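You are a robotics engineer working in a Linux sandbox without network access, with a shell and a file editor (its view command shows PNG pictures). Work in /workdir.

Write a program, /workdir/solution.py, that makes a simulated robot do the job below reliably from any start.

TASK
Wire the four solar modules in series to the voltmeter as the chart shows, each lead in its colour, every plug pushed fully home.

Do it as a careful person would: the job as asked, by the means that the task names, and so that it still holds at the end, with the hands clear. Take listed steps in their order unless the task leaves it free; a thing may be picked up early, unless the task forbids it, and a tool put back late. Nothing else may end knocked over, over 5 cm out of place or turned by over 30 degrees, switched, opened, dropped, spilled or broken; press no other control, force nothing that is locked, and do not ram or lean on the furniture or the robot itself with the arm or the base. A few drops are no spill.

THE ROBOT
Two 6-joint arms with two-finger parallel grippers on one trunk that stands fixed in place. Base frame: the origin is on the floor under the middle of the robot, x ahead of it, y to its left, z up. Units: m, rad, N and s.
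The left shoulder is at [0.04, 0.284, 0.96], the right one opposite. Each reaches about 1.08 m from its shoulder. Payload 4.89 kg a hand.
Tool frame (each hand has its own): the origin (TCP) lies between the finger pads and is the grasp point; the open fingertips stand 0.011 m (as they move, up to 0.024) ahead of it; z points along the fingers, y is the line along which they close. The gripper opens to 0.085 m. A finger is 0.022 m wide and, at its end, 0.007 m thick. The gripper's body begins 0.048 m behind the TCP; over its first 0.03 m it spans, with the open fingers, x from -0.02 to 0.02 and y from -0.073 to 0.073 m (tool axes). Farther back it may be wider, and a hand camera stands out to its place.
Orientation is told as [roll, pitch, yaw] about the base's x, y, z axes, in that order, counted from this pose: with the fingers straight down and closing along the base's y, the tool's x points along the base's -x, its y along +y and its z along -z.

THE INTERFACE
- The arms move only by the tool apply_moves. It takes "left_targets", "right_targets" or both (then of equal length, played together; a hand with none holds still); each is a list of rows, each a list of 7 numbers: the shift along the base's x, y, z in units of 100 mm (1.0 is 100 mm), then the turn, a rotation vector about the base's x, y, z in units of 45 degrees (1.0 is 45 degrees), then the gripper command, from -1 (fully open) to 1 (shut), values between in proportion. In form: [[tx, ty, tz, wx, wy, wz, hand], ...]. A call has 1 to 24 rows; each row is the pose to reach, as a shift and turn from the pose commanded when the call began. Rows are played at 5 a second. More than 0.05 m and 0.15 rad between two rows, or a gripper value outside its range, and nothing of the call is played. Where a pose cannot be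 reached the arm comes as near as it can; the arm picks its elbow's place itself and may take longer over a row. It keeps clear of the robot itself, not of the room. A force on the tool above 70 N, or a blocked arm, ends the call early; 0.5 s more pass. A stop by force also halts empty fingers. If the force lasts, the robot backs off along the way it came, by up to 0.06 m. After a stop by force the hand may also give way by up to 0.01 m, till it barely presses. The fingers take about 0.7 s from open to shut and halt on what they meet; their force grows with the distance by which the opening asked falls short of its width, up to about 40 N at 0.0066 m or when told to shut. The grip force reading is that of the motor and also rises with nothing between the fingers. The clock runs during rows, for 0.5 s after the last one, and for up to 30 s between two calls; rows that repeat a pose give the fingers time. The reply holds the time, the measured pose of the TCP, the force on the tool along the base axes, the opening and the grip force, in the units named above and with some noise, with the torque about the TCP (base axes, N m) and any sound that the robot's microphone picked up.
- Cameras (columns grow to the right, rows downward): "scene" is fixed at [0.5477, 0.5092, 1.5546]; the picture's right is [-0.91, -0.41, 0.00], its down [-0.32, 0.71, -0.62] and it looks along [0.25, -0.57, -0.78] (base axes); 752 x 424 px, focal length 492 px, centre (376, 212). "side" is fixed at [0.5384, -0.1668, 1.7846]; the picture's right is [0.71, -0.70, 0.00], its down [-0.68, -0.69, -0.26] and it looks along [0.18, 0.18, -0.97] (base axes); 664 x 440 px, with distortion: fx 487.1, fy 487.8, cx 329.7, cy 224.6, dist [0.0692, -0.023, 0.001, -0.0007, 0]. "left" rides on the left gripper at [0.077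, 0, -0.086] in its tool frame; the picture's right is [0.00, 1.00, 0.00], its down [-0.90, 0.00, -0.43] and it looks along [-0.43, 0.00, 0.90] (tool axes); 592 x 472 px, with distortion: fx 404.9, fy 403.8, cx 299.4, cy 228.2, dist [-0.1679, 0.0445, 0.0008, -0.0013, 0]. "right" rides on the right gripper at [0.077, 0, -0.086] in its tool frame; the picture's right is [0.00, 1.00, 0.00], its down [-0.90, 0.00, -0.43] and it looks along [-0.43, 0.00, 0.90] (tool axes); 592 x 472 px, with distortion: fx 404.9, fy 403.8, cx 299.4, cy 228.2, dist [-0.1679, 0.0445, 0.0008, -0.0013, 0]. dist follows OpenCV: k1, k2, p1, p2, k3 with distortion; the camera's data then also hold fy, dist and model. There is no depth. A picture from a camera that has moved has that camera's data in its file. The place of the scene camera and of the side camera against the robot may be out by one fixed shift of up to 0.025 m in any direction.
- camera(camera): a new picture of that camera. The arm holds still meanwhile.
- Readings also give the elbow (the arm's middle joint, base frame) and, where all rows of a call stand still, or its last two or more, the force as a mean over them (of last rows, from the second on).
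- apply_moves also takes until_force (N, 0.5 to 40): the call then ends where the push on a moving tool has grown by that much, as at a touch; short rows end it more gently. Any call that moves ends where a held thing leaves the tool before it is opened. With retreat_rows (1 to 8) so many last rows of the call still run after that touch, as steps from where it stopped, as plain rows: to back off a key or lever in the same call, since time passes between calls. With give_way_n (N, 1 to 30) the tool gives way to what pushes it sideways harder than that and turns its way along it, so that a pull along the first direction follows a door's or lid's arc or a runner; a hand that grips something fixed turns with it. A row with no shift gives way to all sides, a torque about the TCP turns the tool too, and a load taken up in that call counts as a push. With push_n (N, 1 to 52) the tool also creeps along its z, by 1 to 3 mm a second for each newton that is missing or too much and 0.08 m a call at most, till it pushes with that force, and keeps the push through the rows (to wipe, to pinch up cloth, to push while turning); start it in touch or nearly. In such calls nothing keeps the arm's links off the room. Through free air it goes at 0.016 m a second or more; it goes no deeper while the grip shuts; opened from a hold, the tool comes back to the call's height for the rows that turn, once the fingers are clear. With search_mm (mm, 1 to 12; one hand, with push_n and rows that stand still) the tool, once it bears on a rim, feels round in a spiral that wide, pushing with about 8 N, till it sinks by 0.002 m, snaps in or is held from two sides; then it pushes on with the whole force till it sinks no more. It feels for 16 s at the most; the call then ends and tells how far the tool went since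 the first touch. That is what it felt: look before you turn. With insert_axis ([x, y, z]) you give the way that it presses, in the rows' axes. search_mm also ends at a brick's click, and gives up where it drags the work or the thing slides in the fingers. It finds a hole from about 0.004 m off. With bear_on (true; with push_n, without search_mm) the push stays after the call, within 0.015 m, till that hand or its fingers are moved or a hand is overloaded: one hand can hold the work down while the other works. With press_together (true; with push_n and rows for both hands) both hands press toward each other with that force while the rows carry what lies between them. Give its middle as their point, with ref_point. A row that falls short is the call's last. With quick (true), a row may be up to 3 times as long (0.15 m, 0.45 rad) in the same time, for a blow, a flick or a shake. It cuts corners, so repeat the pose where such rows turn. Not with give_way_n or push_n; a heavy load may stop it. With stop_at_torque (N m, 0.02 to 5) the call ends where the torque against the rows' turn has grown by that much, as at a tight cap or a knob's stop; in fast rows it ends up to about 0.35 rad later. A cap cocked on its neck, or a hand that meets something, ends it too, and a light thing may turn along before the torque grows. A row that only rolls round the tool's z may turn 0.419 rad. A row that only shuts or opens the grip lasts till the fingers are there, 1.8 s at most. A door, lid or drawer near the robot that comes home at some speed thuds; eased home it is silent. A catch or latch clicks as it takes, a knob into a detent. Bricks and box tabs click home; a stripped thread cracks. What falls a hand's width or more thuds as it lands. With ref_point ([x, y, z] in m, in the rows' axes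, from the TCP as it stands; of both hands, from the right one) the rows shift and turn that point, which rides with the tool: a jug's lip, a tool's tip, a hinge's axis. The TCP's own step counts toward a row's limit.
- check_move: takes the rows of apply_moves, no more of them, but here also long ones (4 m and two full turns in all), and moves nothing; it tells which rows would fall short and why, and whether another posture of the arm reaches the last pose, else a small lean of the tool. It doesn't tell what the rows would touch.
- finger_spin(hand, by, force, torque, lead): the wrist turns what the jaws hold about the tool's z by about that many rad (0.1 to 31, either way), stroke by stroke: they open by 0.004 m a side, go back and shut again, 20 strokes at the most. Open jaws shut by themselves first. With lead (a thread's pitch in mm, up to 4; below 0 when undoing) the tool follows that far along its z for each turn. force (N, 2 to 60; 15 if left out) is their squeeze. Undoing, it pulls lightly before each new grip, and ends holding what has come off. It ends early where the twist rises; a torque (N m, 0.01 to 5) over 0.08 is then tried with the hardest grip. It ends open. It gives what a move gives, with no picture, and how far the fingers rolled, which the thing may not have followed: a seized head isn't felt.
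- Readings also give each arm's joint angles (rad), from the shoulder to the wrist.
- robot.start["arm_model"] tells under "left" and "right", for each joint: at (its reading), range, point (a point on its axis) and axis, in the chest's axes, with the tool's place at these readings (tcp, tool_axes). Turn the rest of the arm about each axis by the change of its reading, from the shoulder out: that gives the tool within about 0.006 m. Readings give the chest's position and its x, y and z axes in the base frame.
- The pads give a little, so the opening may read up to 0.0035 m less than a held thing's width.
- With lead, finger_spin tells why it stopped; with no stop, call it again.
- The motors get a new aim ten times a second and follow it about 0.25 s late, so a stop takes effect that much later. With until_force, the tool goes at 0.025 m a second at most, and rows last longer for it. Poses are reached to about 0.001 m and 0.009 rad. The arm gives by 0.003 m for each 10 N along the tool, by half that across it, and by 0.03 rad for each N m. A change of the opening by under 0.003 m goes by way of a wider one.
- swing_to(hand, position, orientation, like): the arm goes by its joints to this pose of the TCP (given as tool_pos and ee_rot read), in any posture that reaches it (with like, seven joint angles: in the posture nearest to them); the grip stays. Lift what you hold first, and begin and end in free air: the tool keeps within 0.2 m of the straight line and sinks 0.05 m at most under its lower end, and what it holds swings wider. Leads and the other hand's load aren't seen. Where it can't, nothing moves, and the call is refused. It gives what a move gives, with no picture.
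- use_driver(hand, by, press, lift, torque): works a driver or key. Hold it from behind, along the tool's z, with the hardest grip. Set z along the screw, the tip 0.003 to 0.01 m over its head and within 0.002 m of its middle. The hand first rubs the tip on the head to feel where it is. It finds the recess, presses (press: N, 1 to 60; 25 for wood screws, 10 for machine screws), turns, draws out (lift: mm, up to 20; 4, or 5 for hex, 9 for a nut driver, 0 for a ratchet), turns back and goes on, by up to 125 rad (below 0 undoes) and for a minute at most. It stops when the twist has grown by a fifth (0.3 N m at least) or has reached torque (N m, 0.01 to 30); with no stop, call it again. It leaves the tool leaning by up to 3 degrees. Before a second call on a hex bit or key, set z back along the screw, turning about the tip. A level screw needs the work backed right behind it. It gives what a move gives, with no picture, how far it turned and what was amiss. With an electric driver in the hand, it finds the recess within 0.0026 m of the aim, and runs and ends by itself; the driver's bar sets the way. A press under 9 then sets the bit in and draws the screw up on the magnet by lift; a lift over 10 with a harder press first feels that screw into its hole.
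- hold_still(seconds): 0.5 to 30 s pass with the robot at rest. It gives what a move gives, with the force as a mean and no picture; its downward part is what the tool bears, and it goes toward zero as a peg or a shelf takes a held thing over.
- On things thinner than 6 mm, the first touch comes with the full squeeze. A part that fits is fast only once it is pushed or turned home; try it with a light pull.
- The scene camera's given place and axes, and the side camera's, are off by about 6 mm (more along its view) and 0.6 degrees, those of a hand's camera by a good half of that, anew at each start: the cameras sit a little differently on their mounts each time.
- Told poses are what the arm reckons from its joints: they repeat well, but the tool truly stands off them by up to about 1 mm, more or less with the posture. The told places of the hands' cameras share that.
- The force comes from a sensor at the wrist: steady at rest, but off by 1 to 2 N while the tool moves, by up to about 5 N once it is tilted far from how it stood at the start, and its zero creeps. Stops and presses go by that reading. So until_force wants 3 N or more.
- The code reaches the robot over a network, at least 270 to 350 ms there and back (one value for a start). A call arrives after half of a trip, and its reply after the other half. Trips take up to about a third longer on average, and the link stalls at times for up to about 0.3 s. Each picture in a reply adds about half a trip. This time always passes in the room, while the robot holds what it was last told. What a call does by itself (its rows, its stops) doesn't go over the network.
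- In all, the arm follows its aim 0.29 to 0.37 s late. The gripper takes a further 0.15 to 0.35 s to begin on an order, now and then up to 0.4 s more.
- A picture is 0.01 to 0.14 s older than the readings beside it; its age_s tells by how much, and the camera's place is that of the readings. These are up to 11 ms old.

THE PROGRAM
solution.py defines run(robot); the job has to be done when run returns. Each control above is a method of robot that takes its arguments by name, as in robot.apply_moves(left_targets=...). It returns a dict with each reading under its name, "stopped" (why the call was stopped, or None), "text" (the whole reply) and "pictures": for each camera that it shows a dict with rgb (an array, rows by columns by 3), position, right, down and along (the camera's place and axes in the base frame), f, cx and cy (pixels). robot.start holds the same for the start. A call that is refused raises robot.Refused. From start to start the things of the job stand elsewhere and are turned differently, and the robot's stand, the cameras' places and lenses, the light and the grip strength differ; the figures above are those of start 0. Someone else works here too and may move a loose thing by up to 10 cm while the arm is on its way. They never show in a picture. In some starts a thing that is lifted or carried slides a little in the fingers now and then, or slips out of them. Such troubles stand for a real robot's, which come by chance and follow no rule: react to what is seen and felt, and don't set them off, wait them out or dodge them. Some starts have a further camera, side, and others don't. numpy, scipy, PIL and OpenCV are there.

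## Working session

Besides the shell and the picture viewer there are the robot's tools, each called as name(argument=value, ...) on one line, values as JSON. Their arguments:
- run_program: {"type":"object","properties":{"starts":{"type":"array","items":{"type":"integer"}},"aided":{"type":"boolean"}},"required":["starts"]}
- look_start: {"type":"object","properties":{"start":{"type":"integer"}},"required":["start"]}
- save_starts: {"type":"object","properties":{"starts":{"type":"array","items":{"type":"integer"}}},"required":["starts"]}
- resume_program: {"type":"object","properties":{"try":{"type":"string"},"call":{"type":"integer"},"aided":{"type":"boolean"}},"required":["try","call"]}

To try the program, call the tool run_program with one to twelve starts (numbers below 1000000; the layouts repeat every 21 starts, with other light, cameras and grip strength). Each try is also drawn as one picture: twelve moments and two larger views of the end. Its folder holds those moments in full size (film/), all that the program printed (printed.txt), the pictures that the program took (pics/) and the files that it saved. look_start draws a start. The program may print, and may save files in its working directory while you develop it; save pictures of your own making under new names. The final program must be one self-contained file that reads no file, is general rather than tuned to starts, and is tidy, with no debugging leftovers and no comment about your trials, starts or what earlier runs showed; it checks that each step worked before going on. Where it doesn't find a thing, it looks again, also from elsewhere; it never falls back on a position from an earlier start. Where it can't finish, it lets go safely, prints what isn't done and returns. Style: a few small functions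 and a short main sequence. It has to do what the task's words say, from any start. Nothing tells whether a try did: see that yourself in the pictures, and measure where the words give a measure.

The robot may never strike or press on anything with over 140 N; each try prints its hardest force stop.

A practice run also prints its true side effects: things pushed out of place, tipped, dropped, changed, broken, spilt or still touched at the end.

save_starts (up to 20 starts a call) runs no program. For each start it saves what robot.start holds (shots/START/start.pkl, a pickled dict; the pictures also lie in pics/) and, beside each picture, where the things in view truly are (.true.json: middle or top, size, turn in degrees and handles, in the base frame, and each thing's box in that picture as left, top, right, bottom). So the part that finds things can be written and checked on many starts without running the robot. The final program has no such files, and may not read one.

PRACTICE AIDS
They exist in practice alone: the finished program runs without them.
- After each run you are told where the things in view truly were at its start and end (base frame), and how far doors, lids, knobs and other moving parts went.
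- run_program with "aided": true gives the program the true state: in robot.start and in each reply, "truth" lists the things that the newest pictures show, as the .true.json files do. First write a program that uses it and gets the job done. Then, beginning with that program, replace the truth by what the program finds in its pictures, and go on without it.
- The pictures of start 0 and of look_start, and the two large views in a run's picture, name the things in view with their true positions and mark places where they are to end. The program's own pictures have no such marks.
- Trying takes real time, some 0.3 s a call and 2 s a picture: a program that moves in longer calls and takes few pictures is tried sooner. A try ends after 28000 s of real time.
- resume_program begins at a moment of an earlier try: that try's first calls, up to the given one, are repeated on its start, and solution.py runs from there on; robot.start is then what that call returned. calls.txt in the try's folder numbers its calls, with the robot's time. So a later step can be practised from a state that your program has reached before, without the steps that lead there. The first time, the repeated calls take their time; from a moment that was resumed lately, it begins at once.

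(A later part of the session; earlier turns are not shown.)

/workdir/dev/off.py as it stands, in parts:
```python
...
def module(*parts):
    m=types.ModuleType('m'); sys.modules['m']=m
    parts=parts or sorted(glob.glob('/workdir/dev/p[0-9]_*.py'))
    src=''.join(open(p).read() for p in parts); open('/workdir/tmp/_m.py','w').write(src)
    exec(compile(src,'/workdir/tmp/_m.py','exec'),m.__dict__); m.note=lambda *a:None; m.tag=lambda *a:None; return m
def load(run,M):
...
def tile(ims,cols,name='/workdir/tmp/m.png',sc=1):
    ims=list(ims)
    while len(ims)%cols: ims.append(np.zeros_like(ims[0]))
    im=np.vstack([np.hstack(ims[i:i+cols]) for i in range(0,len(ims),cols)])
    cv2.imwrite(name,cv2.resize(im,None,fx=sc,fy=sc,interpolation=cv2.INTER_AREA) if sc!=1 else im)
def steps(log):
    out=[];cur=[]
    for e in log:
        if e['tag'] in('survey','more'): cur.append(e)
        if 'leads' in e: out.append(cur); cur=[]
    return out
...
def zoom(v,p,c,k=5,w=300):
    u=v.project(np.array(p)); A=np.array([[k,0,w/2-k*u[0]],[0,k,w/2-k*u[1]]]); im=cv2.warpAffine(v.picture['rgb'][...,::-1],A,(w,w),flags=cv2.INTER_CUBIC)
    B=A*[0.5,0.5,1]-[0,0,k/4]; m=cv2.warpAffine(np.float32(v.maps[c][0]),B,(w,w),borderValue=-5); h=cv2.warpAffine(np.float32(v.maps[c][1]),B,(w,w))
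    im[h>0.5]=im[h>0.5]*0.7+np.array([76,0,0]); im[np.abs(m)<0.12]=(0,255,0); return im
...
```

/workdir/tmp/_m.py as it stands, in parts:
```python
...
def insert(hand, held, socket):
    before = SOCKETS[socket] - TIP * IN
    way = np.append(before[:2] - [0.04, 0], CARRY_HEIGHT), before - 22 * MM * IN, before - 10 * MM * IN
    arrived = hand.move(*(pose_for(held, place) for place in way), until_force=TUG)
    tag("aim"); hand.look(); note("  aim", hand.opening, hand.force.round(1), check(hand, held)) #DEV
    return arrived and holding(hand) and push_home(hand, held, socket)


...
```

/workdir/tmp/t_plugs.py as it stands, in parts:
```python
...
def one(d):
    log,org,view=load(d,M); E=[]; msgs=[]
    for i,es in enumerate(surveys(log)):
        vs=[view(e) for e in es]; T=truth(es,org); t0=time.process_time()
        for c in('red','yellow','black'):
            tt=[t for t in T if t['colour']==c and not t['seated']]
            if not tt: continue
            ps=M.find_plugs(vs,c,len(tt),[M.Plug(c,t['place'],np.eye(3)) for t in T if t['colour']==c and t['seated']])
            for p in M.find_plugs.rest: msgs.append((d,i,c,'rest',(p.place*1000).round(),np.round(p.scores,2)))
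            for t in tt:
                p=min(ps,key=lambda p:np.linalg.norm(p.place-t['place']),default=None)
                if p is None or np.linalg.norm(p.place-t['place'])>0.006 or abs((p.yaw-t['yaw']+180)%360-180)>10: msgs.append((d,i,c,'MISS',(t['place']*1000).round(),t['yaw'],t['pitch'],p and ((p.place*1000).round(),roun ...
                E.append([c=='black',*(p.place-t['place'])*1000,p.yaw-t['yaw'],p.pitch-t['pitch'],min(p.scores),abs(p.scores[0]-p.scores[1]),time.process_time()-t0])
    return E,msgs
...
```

```bash
cd /workdir && export OMP_NUM_THREADS=1 OPENBLAS_NUM_THREADS=1; sed -i "s/^                E.append(\[c==/                if min(p.scores)>0.95: msgs.append((d,i,c,'high',(t['place']*1000).round(),np.round(p.scores,2)))\n&/" tmp/t_plugs.py; python tmp/t_plugs.py 'runs/010*' | grep high
```

```text
runs/010_start25 0 yellow high [-152.  -87.    7.] [1.44 2.67]
runs/010_start25 1 yellow high [-152.  -87.    7.] [1.04 3.76]
runs/010_start25 2 yellow high [-152.  -87.    7.] [1.11 3.69]
runs/010_start25 3 yellow high [-152.  -87.    7.] [1.58 3.32]
runs/010_start25 4 yellow high [-152.  -87.    7.] [1.1  3.77]
runs/010_start25 5 yellow high [-152.  -87.    7.] [1.11 3.6 ]
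runs/010_start37 3 yellow high [-122.  192.    6.] [1.18 3.26]
runs/010_start37 4 yellow high [-122.  192.    6.] [1.19 2.57]
runs/010_start37 5 yellow high [-122.  192.    6.] [1.27 2.58]
```

```bash
cd /workdir && export OMP_NUM_THREADS=1 OPENBLAS_NUM_THREADS=1; python tmp/t_plugs.py 'runs/010*' | cut -c1-150 | head -24; python - <<'E'
import sys; sys.path.insert(0,'dev')
from off import *
M=module(); ims=[]
for d,i,p in[('010_start25',3,[-0.152,-0.087,0.0065]),('010_start37',5,[-0.122,0.192,0.0065]),('010_start29',3,[-0.138,0.079,0.0065])]:
    log,org,view=load('runs/'+d,M); S=steps(log); ims+=[zoom(view(e),p,'yellow',k=4) for e in S[i][:4]]
tile(ims,4)
E
```

```text
runs/010_start25 0 yellow high [-152.  -87.    7.] [1.44 2.67]
runs/010_start25 1 yellow high [-152.  -87.    7.] [1.04 3.76]
runs/010_start25 2 yellow high [-152.  -87.    7.] [1.15 3.67]
runs/010_start25 3 yellow high [-152.  -87.    7.] [1.58 3.32]
runs/010_start25 4 yellow high [-152.  -87.    7.] [1.1  3.77]
runs/010_start25 5 yellow high [-152.  -87.    7.] [1.18 3.64]
runs/010_start29 3 yellow high [-138.   79.    6.] [1.24 2.83]
runs/010_start37 0 yellow rest [-168.  173.    7.] [3.43 2.23]
runs/010_start37 3 yellow high [-122.  192.    6.] [1.19 3.37]
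runs/010_start37 4 yellow high [-122.  192.    6.] [1.19 2.56]
runs/010_start37 5 yellow high [-122.  192.    6.] [1.27 2.58]
runs/010_start38 1 black MISS [ -22. -387.    6.] 33.0 0 (array([ -25., -387.,   12.]), 28, array([0.04, 1.73]))
532
[[ -2.83  -1.04  -3.65  -3.07 -21.94   0.01   1.22   0.91]
 [ -1.1   -0.51  -1.34  -1.4  -12.09   0.03   1.44   0.94]
 [ -0.71  -0.09  -0.32  -0.61  -3.91   0.08   1.86   1.31]
 [ -0.23   0.4    0.32   0.26  -1.56   0.15   2.51   1.95]
 [  0.27   0.91   1.03   1.23   0.08   0.33   2.73   2.67]
 [  0.98   1.4    1.7    2.76   2.32   0.91   2.86   3.09]
 [  2.08   2.24   4.6    9.82   6.22   1.58   3.54   3.16]]
145
[[ -1.36  -0.76  -4.76  -3.99 -18.13   0.     0.97   0.91]
 [ -0.93  -0.6   -4.46  -3.1  -12.47   0.03   1.4    1.15]
 [  0.03  -0.09  -3.9   -1.61  -7.55   0.17   1.61   1.86]
```

View /workdir/tmp/m.png

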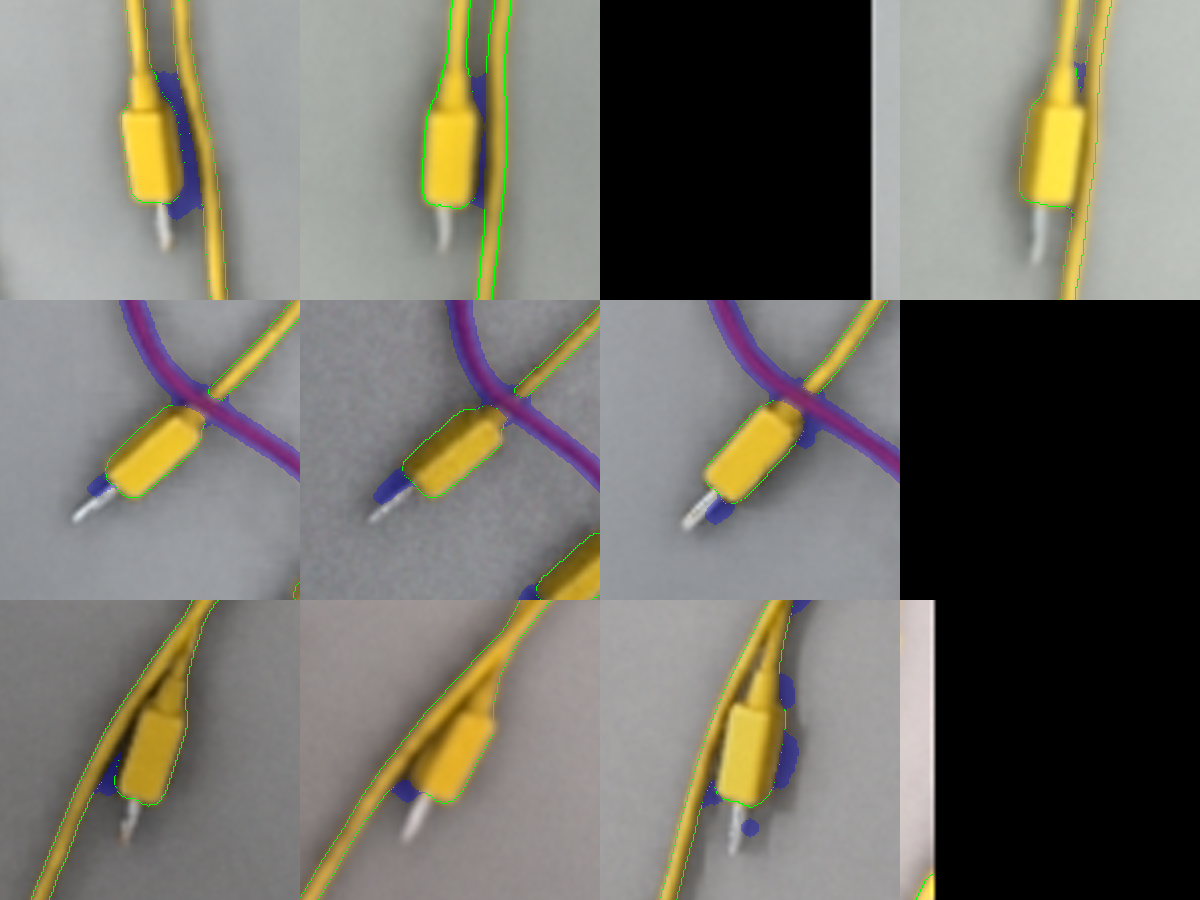

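```bash
cd /workdir && cat dev/build.sh && wc -l dev/p*.py solution.py && cat dev/p1_base.py dev/p2_rail.py dev/p3_see.py
```

```text
#!/bin/bash
# build.sh dev|final
cd /workdir
if [ "$1" = final ]; then cat dev/p[0-9]_*.py | grep -v '#DEV' > solution.py; else cat dev/p[0-9]_*.py dev/rec2.py > solution.py; fi
python -c "import ast;ast.parse(open('solution.py').read())" && wc -l solution.py
  221 dev/p1_base.py
   74 dev/p2_rail.py
  104 dev/p3_see.py
   97 dev/p4_trace.py
   95 dev/p5_plan.py
  222 dev/p6_act.py
  870 solution.py
 1683 total
"""Wires four solar modules in series to the voltmeter.

Places are given in the rail's frame: its origin is on the table below the middle of the
sockets, x points into the sockets, y to the left and z up.
"""
import itertools
from dataclasses import dataclass, replace
from functools import cached_property

import cv2
import numpy as np
from scipy import ndimage
from scipy.optimize import least_squares
from scipy.spatial.distance import cdist
from scipy.spatial.transform import Rotation

MM = 0.001
IN, LEFT, UP = np.eye(3)

# The sockets from left to right, and the chart.
NAMES = ["1+", "1-", "2+", "2-", "V+", "V-", "3+", "3-", "4+", "4-"]
SOCKETS = {name: np.array([0, 284 - 127 * (k // 2) - 60 * (k % 2), 42]) * MM for k, name in enumerate(NAMES)}
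CHART = {("1-", "2+"): "yellow", ("3-", "4+"): "yellow", ("2-", "3+"): "yellow",
         ("1+", "V+"): "red", ("V-", "4-"): "black"}
COLOURS = sorted(set(CHART.values()))
# The order of work: wires that cross others come last.
STAGES = [("1+",), ("4-",), ("1-", "2+"), ("3-", "4+"), ("2-", "3+"), ("V+",), ("V-",)]
# A lead drawn out to here cannot reach the wire between the first two modules.
FAR_SPOT = np.array([-0.22, -0.48, 0])
DISC_RADIUS, METER_MIDDLE, RAIL_END = 8.5 * MM, np.array([24, 0, 36]) * MM, 0.33

# A plug, along its axis from the middle of its body.
TAIL, FRONT, TIP, HALF_WIDTH = -25 * MM, 15 * MM, 33 * MM, 6.5 * MM
WIRE_LENGTH = 0.39

WIDE, NARROW, FINGERTIP = 0.085, 0.026, 0.0237
TILT, STEEP_TILT, CARRY_HEIGHT, TUG, MAX_STEPS = 20, 32, 0.068, 9, 30
# Points on the outline of the narrowly opened hand and its camera, in the tool's axes.
HAND = np.array([[x * a, y * b, z] for x, y, z in [(11, 21, 24), (12, 23, -6), (14, 36, -21), (20, 62, -48), (38, 70, -96)]
                 for a in (1, -1) for b in np.linspace(-1, 1, 9)] + [[100, 40, -86], [100, -40, -86]]) * MM

# Poses of the left hand to look from: x, y, z, yaw, tilt, roll. Each round over the table ends with the hands apart.
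RAIL_LOOKS = [(-0.13, 0.15, 0.17, 0, 20), (-0.08, 0.2, 0.09, -30, 20), (-0.08, 0.15, 0.1, 0, 50),
              (-0.07, 0.15, 0.1, 30, 25, -25), (-0.05, 0.2, 0.12)]
TABLE_LOOKS = [[(-0.25, 0.12, 0.36), (-0.12, 0.2, 0.3, 0, -10), (-0.18, 0.34, 0.35, 0, -8)],
               [(-0.16, 0.11, 0.28, 0, -12), (-0.26, 0.38, 0.3)],
               [(-0.38, 0.15, 0.3, 0, 5), (-0.3, 0.4, 0.36, 0, -20)]]


def unit(vectors):
    return vectors / np.linalg.norm(vectors, axis=-1, keepdims=True)


def turn(yaw=0.0, pitch=0.0, roll=0.0):
    """Axes turned by so many degrees; a positive pitch raises x."""
    return Rotation.from_euler("xyz", [roll, -pitch, yaw], degrees=True).as_matrix()


def heading(vector):
    return np.degrees(np.arctan2(vector[1], vector[0]))


def tool_axes(yaw=0.0, tilt=0.0, roll=0.0):
    """The tool's axes with the fingers down, leaning forward by tilt."""
    return turn(yaw, tilt, roll) @ np.diag([-1.0, 1.0, -1.0])


def grid(*axes):
    return np.stack(np.meshgrid(*axes, indexing="ij"), -1).reshape(-1, len(axes))


def disc(radius):
    return cv2.getStructuringElement(cv2.MORPH_ELLIPSE, (2 * radius + 1, 2 * radius + 1))


def sample(image, pixels):
    return ndimage.map_coordinates(image, [pixels[..., 1], pixels[..., 0]], order=1, mode="nearest")


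def at_rail(points, margin):
    return (points[..., 0] > -margin) & (np.abs(points[..., 1]) < RAIL_END + margin) & (points[..., 2] < 0.14)


class Hand:
    """An arm with its own measure of the rail's frame (x, y, z, yaw) and of how its camera sits."""

    def __init__(self, robot, name, side):
        self.robot, self.name, self.side = robot, name, side
        self.frame, self.mount, self.gap, self.heard = np.zeros(4), np.zeros(6), WIDE, ""
        self.pivot = np.array(robot.start["arm_model"][name]["point"][0][:2])
        self.read(robot.start)

    def read(self, reply):
        self.reply, self.to_base = reply, turn(np.degrees(self.frame[3]))
        angles = Rotation.from_euler("xyz", reply[self.name + "_ee_rot"])
        self.place = (reply[self.name + "_tool_pos"] - self.frame[:3]) @ self.to_base
        self.axes = self.to_base.T @ angles.as_matrix() @ tool_axes()
        self.force, self.opening = reply[self.name + "_ft_force"] @ self.to_base, reply[self.name + "_opening"]

    def stretch(self, place, axes):
        """How much of the arm's room the pose takes; over 1 is out of reach or too near the other arm."""
        wrist = place - 0.242 * axes[:, 2]
        reach = np.linalg.norm((wrist @ self.to_base.T + self.frame[:3])[..., :2] - self.pivot, axis=-1) / 0.905
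        return np.maximum(reach, 0.87 - self.side * wrist[..., 1])

    def row(self, shift=np.zeros(3), rotation=np.zeros(3)):
        return np.r_[self.to_base @ shift * 10, self.to_base @ rotation * 4 / np.pi, 1 - 2 * self.gap / WIDE].tolist()

    def rows(self, poses, step=0.04, least=1):
        rows, place, axes = [], self.place, self.axes
        for next_place, next_axes in poses:
            shift, rotation = next_place - place, Rotation.from_matrix(next_axes @ axes.T).as_rotvec()
            count = int(np.ceil(max(least, np.linalg.norm(shift) / step, np.linalg.norm(rotation) / 0.13)))
            for part in np.arange(1, count + 1) / count:
                turned = Rotation.from_rotvec(part * rotation) * Rotation.from_matrix(axes @ self.axes.T)
                rows.append(self.row(place + part * shift - self.place, turned.as_rotvec()))
            place, axes = next_place, next_axes
        return rows

    def play(self, rows, **options):
        """Plays the rows; False if something stopped the arm."""
        self.read(self.robot.apply_moves(**{self.name + "_targets": rows}, **options))
        self.heard += "".join(line for line in self.reply["text"].splitlines() if line.startswith("heard"))
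        return not self.reply["stopped"]

    def move(self, *poses, step=0.04, **options):
        """Goes through the poses (place, axes) and settles; False if it was stopped or fell short."""
        rows = self.rows(poses, step)
        if len(rows) <= 22:
            return self.play(rows + rows[-1:] * 2, **options) and np.linalg.norm(self.place - poses[-1][0]) < 6 * MM
        if len(poses) == 1:
            halfway = Rotation.from_matrix([self.axes, poses[0][1]]).mean().as_matrix()
            poses = ((self.place + poses[0][0]) / 2, halfway), poses[0]
        return all(self.move(pose, step=step, **options) for pose in poses)

    def grip(self, gap):
        self.gap = gap
        self.play([self.row()])

    def look(self):
        return View(self, self.robot.camera(camera=self.name)["pictures"][self.name])


class View:
    """A picture from a hand's camera."""

    def __init__(self, hand, picture):
        self.picture = picture
        self.rgb = np.float32(picture["rgb"] / np.median(picture["rgb"][:290], axis=(0, 1)))
        self.size = np.array(self.rgb.shape[1::-1])
        self.focal = np.array([picture["f"], picture.get("fy", picture["f"])])
        self.centre, self.dist = np.array([picture["cx"], picture["cy"]]), np.array(picture.get("dist", np.zeros(5)))
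        self.told = Rotation.from_matrix(np.transpose([picture[k] for k in ("right", "down", "along")])).as_matrix()
        self.locate(hand.frame, hand.mount)
        pads = grid([-11 * MM, 12 * MM], [-hand.opening / 2, hand.opening / 2], [24 * MM - 1.8 * hand.opening ** 2])
        pads = self.project(hand.place + pads @ hand.axes.T)
        self.fingers_from, self.between = pads[:, 1].min() - 5, pads[:2, 0] + [5, -5]

    def locate(self, frame, mount):
        to_base = turn(np.degrees(frame[3]))
        self.place = (self.picture["position"] + self.told @ mount[:3] - frame[:3]) @ to_base
        self.axes = to_base.T @ self.told @ Rotation.from_rotvec(mount[3:]).as_matrix()
        return self

    def project(self, points):
        local = (points - self.place) @ self.axes
        depth = np.maximum(local[..., 2], 0.01)
        x, y = local[..., 0] / depth, local[..., 1] / depth
        (k1, k2, p1, p2, k3), r = self.dist, x * x + y * y
        gain = 1 + r * (k1 + r * (k2 + r * k3)) + 2 * (p1 * y + p2 * x)
        return np.stack([x * gain + p2 * r, y * gain + p1 * r], -1) * self.focal + self.centre

    def ray(self, pixel):
        flat = cv2.undistortPoints(((pixel - self.centre) / self.focal).reshape(1, 1, 2), np.eye(3), self.dist)
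        return unit(self.axes @ np.append(flat, 1))

    def tint(self, colour):
        """Where the picture has that colour, at twice its size."""
        r, g, b = cv2.split(cv2.resize(cv2.GaussianBlur(self.rgb, (0, 0), 0.5), None, fx=2, fy=2))
        if colour == "black":
            table = cv2.medianBlur(cv2.convertScaleAbs(g[::8, ::8], alpha=100), 31)
            shade = np.maximum(r, b) / np.clip(cv2.resize(table, g.shape[::-1]) / 100, 0.8, 1.2)
            line = b < 0.72 * cv2.morphologyEx(b, cv2.MORPH_CLOSE, disc(8))
            return ((shade < 0.53) | (line & (shade < 0.68))) & (r - b < 0.3 * r + 0.03)
        low, high = {"red": (-0.3, 0.24), "orange": (0.3, 0.56), "yellow": (0.6, 1.1)}[colour]
        return (r - b > 0.38 * r + 0.04) & (g - b > low * (r - b)) & (g - b < high * (r - b))

    @cached_property
    def maps(self):
        """For each lead colour, the distance to its outline in pixels, and where another lead may hide it."""
        masks = {colour: cv2.morphologyEx(np.uint8(self.tint(colour)), cv2.MORPH_OPEN, disc(1)) for colour in COLOURS}
        # Red and yellow blur to a thin orange line where they cross.
        maps, blend = {}, cv2.morphologyEx(np.uint8(self.tint("orange")), cv2.MORPH_TOPHAT, disc(8))
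        for colour, mask in masks.items():
            either = mask | cv2.dilate(np.uint8(sum(masks.values(), blend) > mask), disc(3))
            either = cv2.morphologyEx(either, cv2.MORPH_CLOSE, disc(3))
            inner, outer = (cv2.distanceTransform(part, cv2.DIST_L2, 0) for part in (either, 1 - mask))
            maps[colour] = np.where(mask, inner - 0.5, 0.5 - outer) / 2, either - mask
        return maps

    def inside(self, colour, points):
        """How far the points lie inside that colour's outline (m, negative outside), and which are in sight."""
        pixels, (depths, hidden) = self.project(points), self.maps[colour]
        u, v = pixels[..., 0], pixels[..., 1]
        seen = ((pixels > 2) & (pixels < self.size - 3)).all(-1) & (sample(hidden, 2 * pixels + 0.5) == 0)
        seen &= (v < self.fingers_from) | ((u > self.between[0]) & (u < self.between[1]))
        distance = np.maximum((points - self.place) @ self.axes[:, 2], 0.01)
        return sample(depths, 2 * pixels + 0.5) * distance / self.focal[0], seen


def look_with_both(hands, x, y, z, yaw=0, tilt=0, roll=0):
    """Takes the left hand to this pose and the right to its mirror image, and gives a picture from each."""
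    poses = [(np.array([x, y * hand.side, z]), tool_axes(yaw * hand.side, tilt, roll * hand.side)) for hand in hands]
    count = max(len(hand.rows([pose])) for hand, pose in zip(hands, poses))
    rows = {hand.name + "_targets": hand.rows([pose], least=count) for hand, pose in zip(hands, poses)}
    reply = hands[0].robot.apply_moves(**{key: (way + way[-1:] * 2)[:24] for key, way in rows.items()})
    for hand in hands:
        hand.read(reply)
    return [hand.look() for hand in hands]


def find_meter(views):
    """Where the lines of sight to the orange meter meet, or None."""
    normal, moment = np.zeros((3, 3)), np.zeros(3)
    for view in views:
        orange = ndimage.binary_opening(view.tint("orange")[::2, ::2], iterations=3)
        labels, count = ndimage.label(orange)
        if count:
            ray = view.ray(np.argwhere(labels == np.bincount(labels[orange]).argmax()).mean(0)[::-1])
            across = np.eye(3) - np.outer(ray, ray)
            normal, moment = normal + across, moment + across @ view.place
    return np.linalg.solve(normal, moment) if np.linalg.eigvalsh(normal)[0] > 0.01 else None


def find_disc(view, socket, reach):
    """The pixel at the centre of the coloured disc within reach of the socket's place, or None."""
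    face, green, pixel = np.array([LEFT, UP]), view.rgb[..., 1], view.project(socket)
    if (pixel < 15).any() or (pixel > view.size - 15).any():
        return None
    span = np.arange(-reach - 13 * MM, reach + 13 * MM, MM / 2)
    points = socket + grid(span, span).reshape(len(span), -1, 2) @ face
    pattern = np.float32(np.hypot(*np.mgrid[-26:27, -26:27]) * MM / 2 > DISC_RADIUS)
    match = cv2.matchTemplate(np.log(sample(green, view.project(points)) + 0.06), pattern, cv2.TM_CCOEFF_NORMED)
    _, score, _, (column, row) = cv2.minMaxLoc(match)
    centre, angle, radii = points[row + 26, column + 26], np.arange(48) * np.pi / 24, np.arange(6.05, 11, 0.1) * MM
    waves = np.c_[np.cos(angle), np.sin(angle), np.cos(2 * angle), np.sin(2 * angle), np.ones(48)]
    for _ in range(2):
        spokes = sample(green, view.project(centre + (waves[:, :2] @ face)[:, None] * radii[:, None]))
        dark, light = spokes[:, :8].mean(1), spokes[:, -8:].mean(1)
        rim = (6 + 5 * (light - spokes.mean(1)) / np.maximum(light - dark, 0.01)) * MM
        shape = np.linalg.lstsq(waves, rim, rcond=None)[0]
        centre = centre + shape[:2] @ face
    return view.project(centre) if score > 0.75 and np.std(rim - waves @ shape) < 0.25 * MM else None


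def calibrate(hand, views, reach):
    """Fits the hand's frame and camera mount to the sockets in its views; gives how many fit well."""
    seen = [(view, socket, find_disc(view.locate(hand.frame, hand.mount), socket, reach))
            for view in views for socket in SOCKETS.values()]

    def misfit(x):
        return np.concatenate([view.locate(x[:4], x[4:]).project(socket) - pixel
                               for view, socket, pixel in seen if pixel is not None] + [x[3:4], 50 * x[4:]])

    fit = least_squares(misfit, np.r_[hand.frame, hand.mount], x_scale=MM, loss="soft_l1", f_scale=0.5)
    hand.frame, hand.mount = fit.x[:4], fit.x[4:]
    hand.read(hand.reply)
    note("cal", hand.name, (fit.x * 1000).round(2).tolist(), len(fit.fun[:-7]) // 2, np.std(fit.fun[:-7]).round(2)) #DEV
    return np.sum(np.linalg.norm(fit.fun[:-7].reshape(-1, 2), axis=1) < 1)


def find_rail(hands):
    """Finds the meter, then measures the sockets from several sides; False if they aren't found."""
    for x, y, z, tilt in [(0.62, 0.16, 1.02, 25), (0.55, 0.2, 1.08, 25), (0.68, 0.13, 1.05, 15)]:
        for hand in hands:
            hand.frame, hand.mount = np.zeros(4), np.zeros(6)
            hand.read(hand.reply)
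        looks = [look_with_both(hands, x, y, z, tilt=tilt)]
        meter = find_meter(looks[0])
        if meter is None:
            continue
        for hand in hands:
            hand.frame = np.append(meter - METER_MIDDLE, 0)
        if min(calibrate(hand, views, 25 * MM) for hand, views in zip(hands, zip(*looks))) < 3:
            continue
        for pose in RAIL_LOOKS:
            looks.append(look_with_both(hands, *pose))
            fitted = min(calibrate(hand, views, 15 * MM) for hand, views in zip(hands, zip(*looks)))
            if fitted < 2 * len(looks):
                break
        else:
            return True
    return False


@dataclass(eq=False)
class Plug:
    """A plug is home once it has snapped in, and for as long as it seems no farther out than its leeway."""
    colour: str
    place: np.ndarray
    axes: np.ndarray
    socket: str = None
    home: bool = False
    leeway: float = 5 * MM
    wire: np.ndarray = None

    def along(self, distances):
        return self.place + np.multiply.outer(distances, self.axes[:, 0])

    @property
    def yaw(self):
        return heading(self.axes[:, 0])

    @property
    def pitch(self):
        return np.degrees(np.arcsin(self.axes[2, 0]))


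def solid(views, colour, points):
    """How deep the points lie inside the colour in the views that show them, leaving out the worst one in five."""
    depths, seen = zip(*(view.inside(colour, points) for view in views))
    depths, count = np.sort(np.where(seen, depths, 1), 0), np.sum(seen, 0)
    return np.where(count, np.take_along_axis(depths, count[None] // 5, 0)[0], -1)


def plug_misfit(views, colour, places, axes):
    """How unlike a plug the colour is at each place (rows) in each attitude (columns)."""
    inner = np.array([[x, 0, 6] for x in (-9, -4.5, 0, 4.5, 9)] + [[-19, 0, 3.5], [-23, 0, 2.7], [-28, 0, 1.5], [-33, 0, 0]]
                     + [[x, y, 2.5] for x in (-12.5, -4, 4, 12.5) for y in (-4, 4)]) * MM
    outer = np.array([[x, y, 0] for x in (-21, -12, -4, 4, 12) for y in (-11, 11)]
                     + [[x, y, 0] for x in (21, 27) for y in (-5, 0, 5)] + [[-22, -6, 0], [-22, 6, 0]]) * MM
    model = np.vstack([inner * [1, 1, 0], outer])
    depth = solid(views, colour, places[:, None, None] + model @ np.transpose(axes, (0, 2, 1)))
    missing = np.clip(inner[:, 2] - depth[..., :len(inner)], 0, 5 * MM)
    extra = np.clip(depth[..., len(inner):] + 2 * MM, 0, 4 * MM)
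    return (2 * missing.mean(-1) + extra.mean(-1)) / MM


def outline(view, plug):
    """Points of the plug (in its own axes) and how far inside its outline in the view each lies."""
    corners = grid([-12.8, 12.8], [-4.3, 4.3], [-4.3, 4.3]) * MM
    ring = corners[cv2.convexHull(np.float32(view.project(plug.place + corners @ plug.axes.T)), returnPoints=False)[:, 0]]
    rim = np.vstack([np.linspace(a, b, 1 + int(np.linalg.norm(b - a) / (4 * MM)), endpoint=False)
                     for a, b in zip(ring, np.roll(ring, 1, 0))])
    rim = rim[(rim[:, 0] > -12.7 * MM) | (np.abs(rim[:, 1]) > 4.2 * MM)]
    points, wanted = np.vstack([rim, np.outer([-20, -22, -24], IN) * MM]), np.r_[np.full(len(rim), 2.2), 3.3, 3.0, 2.6] * MM
    seen = view.inside(plug.colour, plug.place + points * [1.2, 1.7, 1.7] @ plug.axes.T)[1]
    return points[seen], wanted[seen]


def fit_plug(views, plug, doubt=(10, 10, 5, 10, 15, 20)):
    """Fits the plug's outline to the views; doubt is how far it may be off, in mm and degrees in its own axes."""
    doubt = np.r_[np.multiply(doubt[:3], MM), np.radians(doubt[3:])]

    def moved(x):
        return replace(plug, place=plug.place + plug.axes @ x[:3], axes=plug.axes @ Rotation.from_rotvec(x[3:]).as_matrix())

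    def misfit(x, outlines, softness):
        guess, errors = moved(x), [x / doubt]
        for view, (points, wanted) in zip(views, outlines):
            pixel = np.linalg.norm(view.place - plug.place) / view.focal[0]
            error = (view.inside(plug.colour, guess.place + points @ guess.axes.T)[0] - wanted) / (0.3 * MM + pixel / 2)
            errors.append(error / np.hypot(1, error / softness))
        return np.concatenate(errors)

    views, x = [view for view in views if len(outline(view, plug)[0])], np.zeros(6)
    for softness in (4, 1.5):
        x = least_squares(misfit, x, args=([outline(view, moved(x)) for view in views], softness), x_scale=doubt, max_nfev=20).x
    return moved(x)


def find_plugs(views, colour, count, seated=()):
    """The count likeliest loose plugs of that colour, or fewer if the views show no more."""
    places = grid(np.arange(-0.42, 0.1, 4 * MM), np.arange(-0.6, 0.6, 4 * MM), np.arange(7, 55, 9) * MM)
    places = places[~at_rail(places, 12 * MM)]
    for plug in seated:
        places = places[cdist(places, plug.along([TAIL, -FRONT, 0])).min(1) > 12 * MM]
    depth = solid(views, colour, places)
    places = places[np.argsort(-depth)[:min(600, 1 + np.sum(depth > 3.5 * MM))]]
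    attitudes = np.array([turn(yaw) for yaw in range(0, 360, 10)])
    misfit = plug_misfit(views, colour, places, attitudes) + 10 * places[:, 2:]
    found = []
    while len(found) < count + 4 and misfit.min() < 4:
        k, a = np.unravel_index(misfit.argmin(), misfit.shape)
        fits = [fit_plug(views, Plug(colour, places[k], attitudes[a] @ turn(yaw))) for yaw in (0, 180)]
        scores = [plug_misfit(views, colour, plug.place[None], plug.axes[None]).item() for plug in fits]
        found.append((min(scores), fits[np.argmin(scores)]))
        found[-1][1].scores = scores #DEV
        misfit[cdist(places, np.vstack([places[k], found[-1][1].along([-FRONT, 0, FRONT])])).min(1) < 11 * MM] = np.inf
    plugs = []
    for score, plug in sorted(found, key=lambda entry: entry[0]):
        apart = all(np.linalg.norm((plug.place - other.place)[:2]) > 11 * MM for other in [*plugs, *seated])
        certain = plug.place[2] < 2 * HALF_WIDTH or sum(view.inside(colour, plug.along([0]))[1] for view in views) > 1
        if score < 2.5 and apart and certain and not at_rail(plug.along([TAIL, TIP]), -4 * MM).any():
            plugs.append(plug)
    find_plugs.rest = plugs[count:] #DEV
    return plugs[:count]
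```

```bash
cd /workdir && cat dev/p4_trace.py dev/p5_plan.py
```

```text
def trace(views, plug, others):
    """Follows the plug's wire in space; for each of the others, the best course that ends there and its misfit."""
    step, bends = 8 * MM, grid([-0.7, -0.4, -0.17, 0, 0.17, 0.4, 0.7], [-0.5, -0.2, 0, 0.2, 0.5])
    courses, ways, costs = plug.along([[TAIL]]), -plug.axes.T[:1], np.zeros(1)
    best = dict.fromkeys(others, (np.inf, None))
    for length in np.arange(step, WIRE_LENGTH + 12 * MM, step):
        sideways = unit(np.cross(UP + 0.01 * IN, ways))
        ways = unit(ways[:, None] + bends @ np.stack([sideways, np.cross(ways, sideways)], 1)).reshape(-1, 3)
        points = np.repeat(courses[:, -1], len(bends), 0) + step * ways
        depth = solid(views, plug.colour, points)
        costs = np.add.outer(costs, 4 * np.square(bends).sum(1)).ravel()
        costs += np.where(depth > -1, np.clip(1 - depth / MM, 0, 4), 1.5)
        order = np.argsort(costs)[:6000]
        cells = np.round(np.c_[points[order] / (4 * MM), ways[order] / 0.5]).astype(int) @ 500 ** np.arange(6)
        keep = order[np.sort(np.unique(cells, return_index=True)[1])[:600]]
        courses, ways, costs = np.hstack([courses[keep // len(bends)], points[keep, None]]), ways[keep], costs[keep]
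        for other in others if length > WIRE_LENGTH - 12 * MM else []:
            misfits = costs + np.linalg.norm(courses[:, -1] - other.along(TAIL), axis=1) / (2 * MM)
            misfits += 10 * np.linalg.norm(ways - other.axes[:, 0], axis=1)
            if misfits.min() < best[other][0]:
                best[other] = misfits.min(), courses[misfits.argmin()]
    return best


def pairings(items):
    if not items:
        return [[]]
    return [[(items[0], other)] + rest for other in items[1:]
            for rest in pairings([item for item in items[1:] if item is not other])]


def pair_up(views, plugs, known):
    """Joins plugs of one colour into leads: by their wires, and by where the leads were or else by lying abreast."""
    traced = {plug: trace(views, plug, plugs) for plug in plugs}

    def misfit(a, b):
        moves = [sum(np.log1p(np.sum(np.square(new.place - old.place)) / (6 * MM) ** 2) for new, old in zip(pair, lead))
                 for lead in known for pair in ((a, b), (b, a))]
        abreast = abs((a.place - b.place) @ a.axes[:, 0]) / (3 * MM) + 10 * np.linalg.norm(a.axes[:, 0] - b.axes[:, 0])
        return min(traced[a][b][0], traced[b][a][0], 30) + 3 * min(moves or [abreast, 5])

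    if len(plugs) > 2: note("  pairing", np.round(sorted(sum(misfit(*pair) for pair in pairs) for pairs in pairings(plugs))[:2], 1)) #DEV
    leads = min(pairings(plugs), key=lambda pairs: sum(misfit(*pair) for pair in pairs))
    for plug, mate in leads + [lead[::-1] for lead in leads]:
        course = ndimage.zoom(traced[plug][mate][1], (2, 1), order=1)
        depths, seen = np.transpose([view.inside(plug.colour, course) for view in views], (1, 0, 2))
        plug.wire = course[np.sum(seen * (depths > -MM), 0) > 1]
    return leads


def sockets_for(colour):
    return [socket for link in CHART if CHART[link] == colour for socket in link]


def seated_plug(colour, socket):
    return Plug(colour, SOCKETS[socket] - FRONT * IN, np.eye(3), socket, home=True)


def find_seated(views, colour, socket, before):
    """The plug in that socket, or None; before is the plug that was last known to be there, if any."""
    plug = seated_plug(colour, socket)
    if plug_misfit(views, colour, plug.along([-8 * MM, -4 * MM, 0]), plug.axes[None]).min() > (4.5 if before else 2.8):
        return None
    out = (plug.place - fit_plug(views, plug, doubt=(6, 1, 1, 0.1, 1, 1)).place)[0]
    if before and before.home and out < before.leeway:
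        return replace(plug, leeway=min(plug.leeway, out + 2 * MM))
    return replace(plug, place=plug.along(-out), home=False)


def find_leads(views, colour, known):
    """All the leads of that colour as pairs of plugs, or None if a plug isn't found."""
    before = {plug.socket: plug for lead in known for plug in lead}
    seated = [find_seated(views, colour, socket, before.get(socket)) for socket in sockets_for(colour)]
    seated = [plug for plug in seated if plug]
    count = len(sockets_for(colour)) - len(seated)
    loose = find_plugs(views, colour, count, seated) if count else []
    return pair_up(views, seated + loose, known) if len(loose) == count else None


def survey(hands, known, thorough):
    """Looks the table over, from more places if it is to be thorough or a plug is missing; gives the leads found."""
    for hand in hands:
        hand.gap = WIDE
    views, found = [], dict.fromkeys(COLOURS)
    for poses in TABLE_LOOKS:
        views += [view for pose in poses for view in look_with_both(hands, *pose)]
        tag("more") #DEV
        if thorough and poses is TABLE_LOOKS[0]:
            continue
        for colour in COLOURS:
            found[colour] = found[colour] or find_leads(views, colour, [lead for lead in known if lead[0].colour == colour])
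        if all(found.values()):
            break
        note("  missing", [c for c in found if not found[c]]) #DEV
    return [lead for leads in found.values() for lead in leads or []]


@dataclass
class Job:
    """A plug and its socket; an action other than "insert" only brings the plug nearer to that."""
    plug: Plug
    socket: str
    action: str = "insert"


def mate_of(plug, leads):
    return next(other for lead in leads if plug in lead for other in lead if other is not plug)


def tangled(goals):
    """Whether the wires meant for the two outer yellow links cross, so that they may be hooked together."""
    left, right = ([point[:2] for plug in goals if goals[plug] in link for point in plug.wire] for link in STAGES[2:4])
    return bool(left and right) and cdist(left, right).min() < 4 * MM


def assign(leads):
    """The socket for each plug: seated plugs stay, yellow ones travel least, and outer ones wait for the meter."""
    def effort(plug, socket):
        y = plug.place[1]
        way = {"1+": y, "4-": -y, "V+": 0, "V-": 0}.get(socket, (y - SOCKETS[socket][1]) ** 2)
        return way + 10 * (plug.socket not in (None, socket))

    goals = {}
    for colour in COLOURS:
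        choices = [dict(zip(sum(ends, ()), sockets_for(colour)))
                   for order in itertools.permutations(lead for lead in leads if lead[0].colour == colour)
                   for ends in itertools.product(*((lead, lead[::-1]) for lead in order))]
        goals.update(min(choices, key=lambda choice: sum(map(effort, choice, choice.values())) + 0.05 * tangled(choice)))
    return goals


def under(stage, places, margin):
    """Which places the wire will hang over once the stage's sockets are filled."""
    span = [SOCKETS[socket][1] for socket in stage]
    return (places[..., 1] > min(span) - margin) & (places[..., 1] < max(span) + margin)


def first_of(jobs):
    """Of a lead's ends, the one with the shorter way, unless its wire would then cover the other."""
    def merit(job, other):
        socket = SOCKETS[job.socket]
        room = (other.plug.place - socket)[1] * np.sign(SOCKETS[other.socket] - socket)[1]
        return min(room, 0.04) - 0.05 * np.linalg.norm(job.plug.place - socket)

    return max(zip(jobs, jobs[::-1]), key=lambda pair: merit(*pair))[0]


def next_job(goals):
    """What to do next, or None if all the plugs are home."""
    for stage in STAGES:
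        due = [plug for plug, socket in goals.items() if socket in stage and not (plug.socket == socket and plug.home)]
        if not due:
            continue
        if "4+" in stage and tangled(goals):
            plug = min((plug for plug in goals if goals[plug] in stage), key=lambda plug: plug.place[1])
            return Job(plug, goals[plug], "draw out")
        for plug, socket in goals.items():
            waits = plug.colour == due[0].colour and socket[0] == "V"
            if not (plug.socket or plug in due or stage[0][0] == "V"):
                if under(NAMES, plug.place, 0.04) if waits else under(stage, plug.place, 0.016 * len(stage)):
                    return Job(plug, socket, "lay aside")
        return first_of([Job(plug, goals[plug]) for plug in due])
    return None


def things_round(plug, leads, stretch=18):
    """Points on all other plugs and on all wires, but for the first stretch of this plug's own."""
    points = []
    for lead in leads:
        wire = np.vstack([end.wire for end in lead])
        if plug in lead:
            wire = wire[cdist(wire, np.vstack([plug.along([TAIL]), plug.wire[:stretch]])).min(1) > 8 * MM]
        points += [wire] + [end.place + grid(range(-20, 30, 5), [-5, 5], [5]) * MM @ end.axes.T for end in lead if end is not plug]
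    return np.vstack(points)


def free_spot(hand, hands, job, leads):
    """A bare place for the plug that no wire plugged in before it will cover, and what it costs to take it there."""
    plug, socket = job.plug, job.socket
    if job.action == "draw out" and hand.side < 0:
        return FAR_SPOT, 0
    spots = grid(np.arange(-0.17, -0.07, 0.015), np.arange(-0.44, 0.44, 0.01), [HALF_WIDTH])
    room, things, axes = np.array([0.08, 0.045, np.inf]), things_round(plug, leads), tool_axes(0, TILT)
    cost = np.linalg.norm(spots - plug.place, axis=1) + np.abs(spots - SOCKETS[socket])[:, 1]
    cost += 0.8 * np.maximum(1 - cdist(spots / room, things / room).min(1), 0)
    cost += 3 * np.maximum(np.linalg.norm(spots - mate_of(plug, leads).place, axis=1) - 0.6 * WIRE_LENGTH, 0)
    cost += sum(3 * under(stage, spots, 0.062) for stage in itertools.takewhile(lambda stage: socket not in stage, STAGES))
    onward = [np.maximum(other.stretch(spots, axes), other.stretch(*socket_pose(socket))) for other in hands]
    cost += 20 * (hand.stretch(spots, axes) > 1) + 2 * (np.min(onward, 0) > 1)
    return spots[cost.argmin()], cost.min()
```

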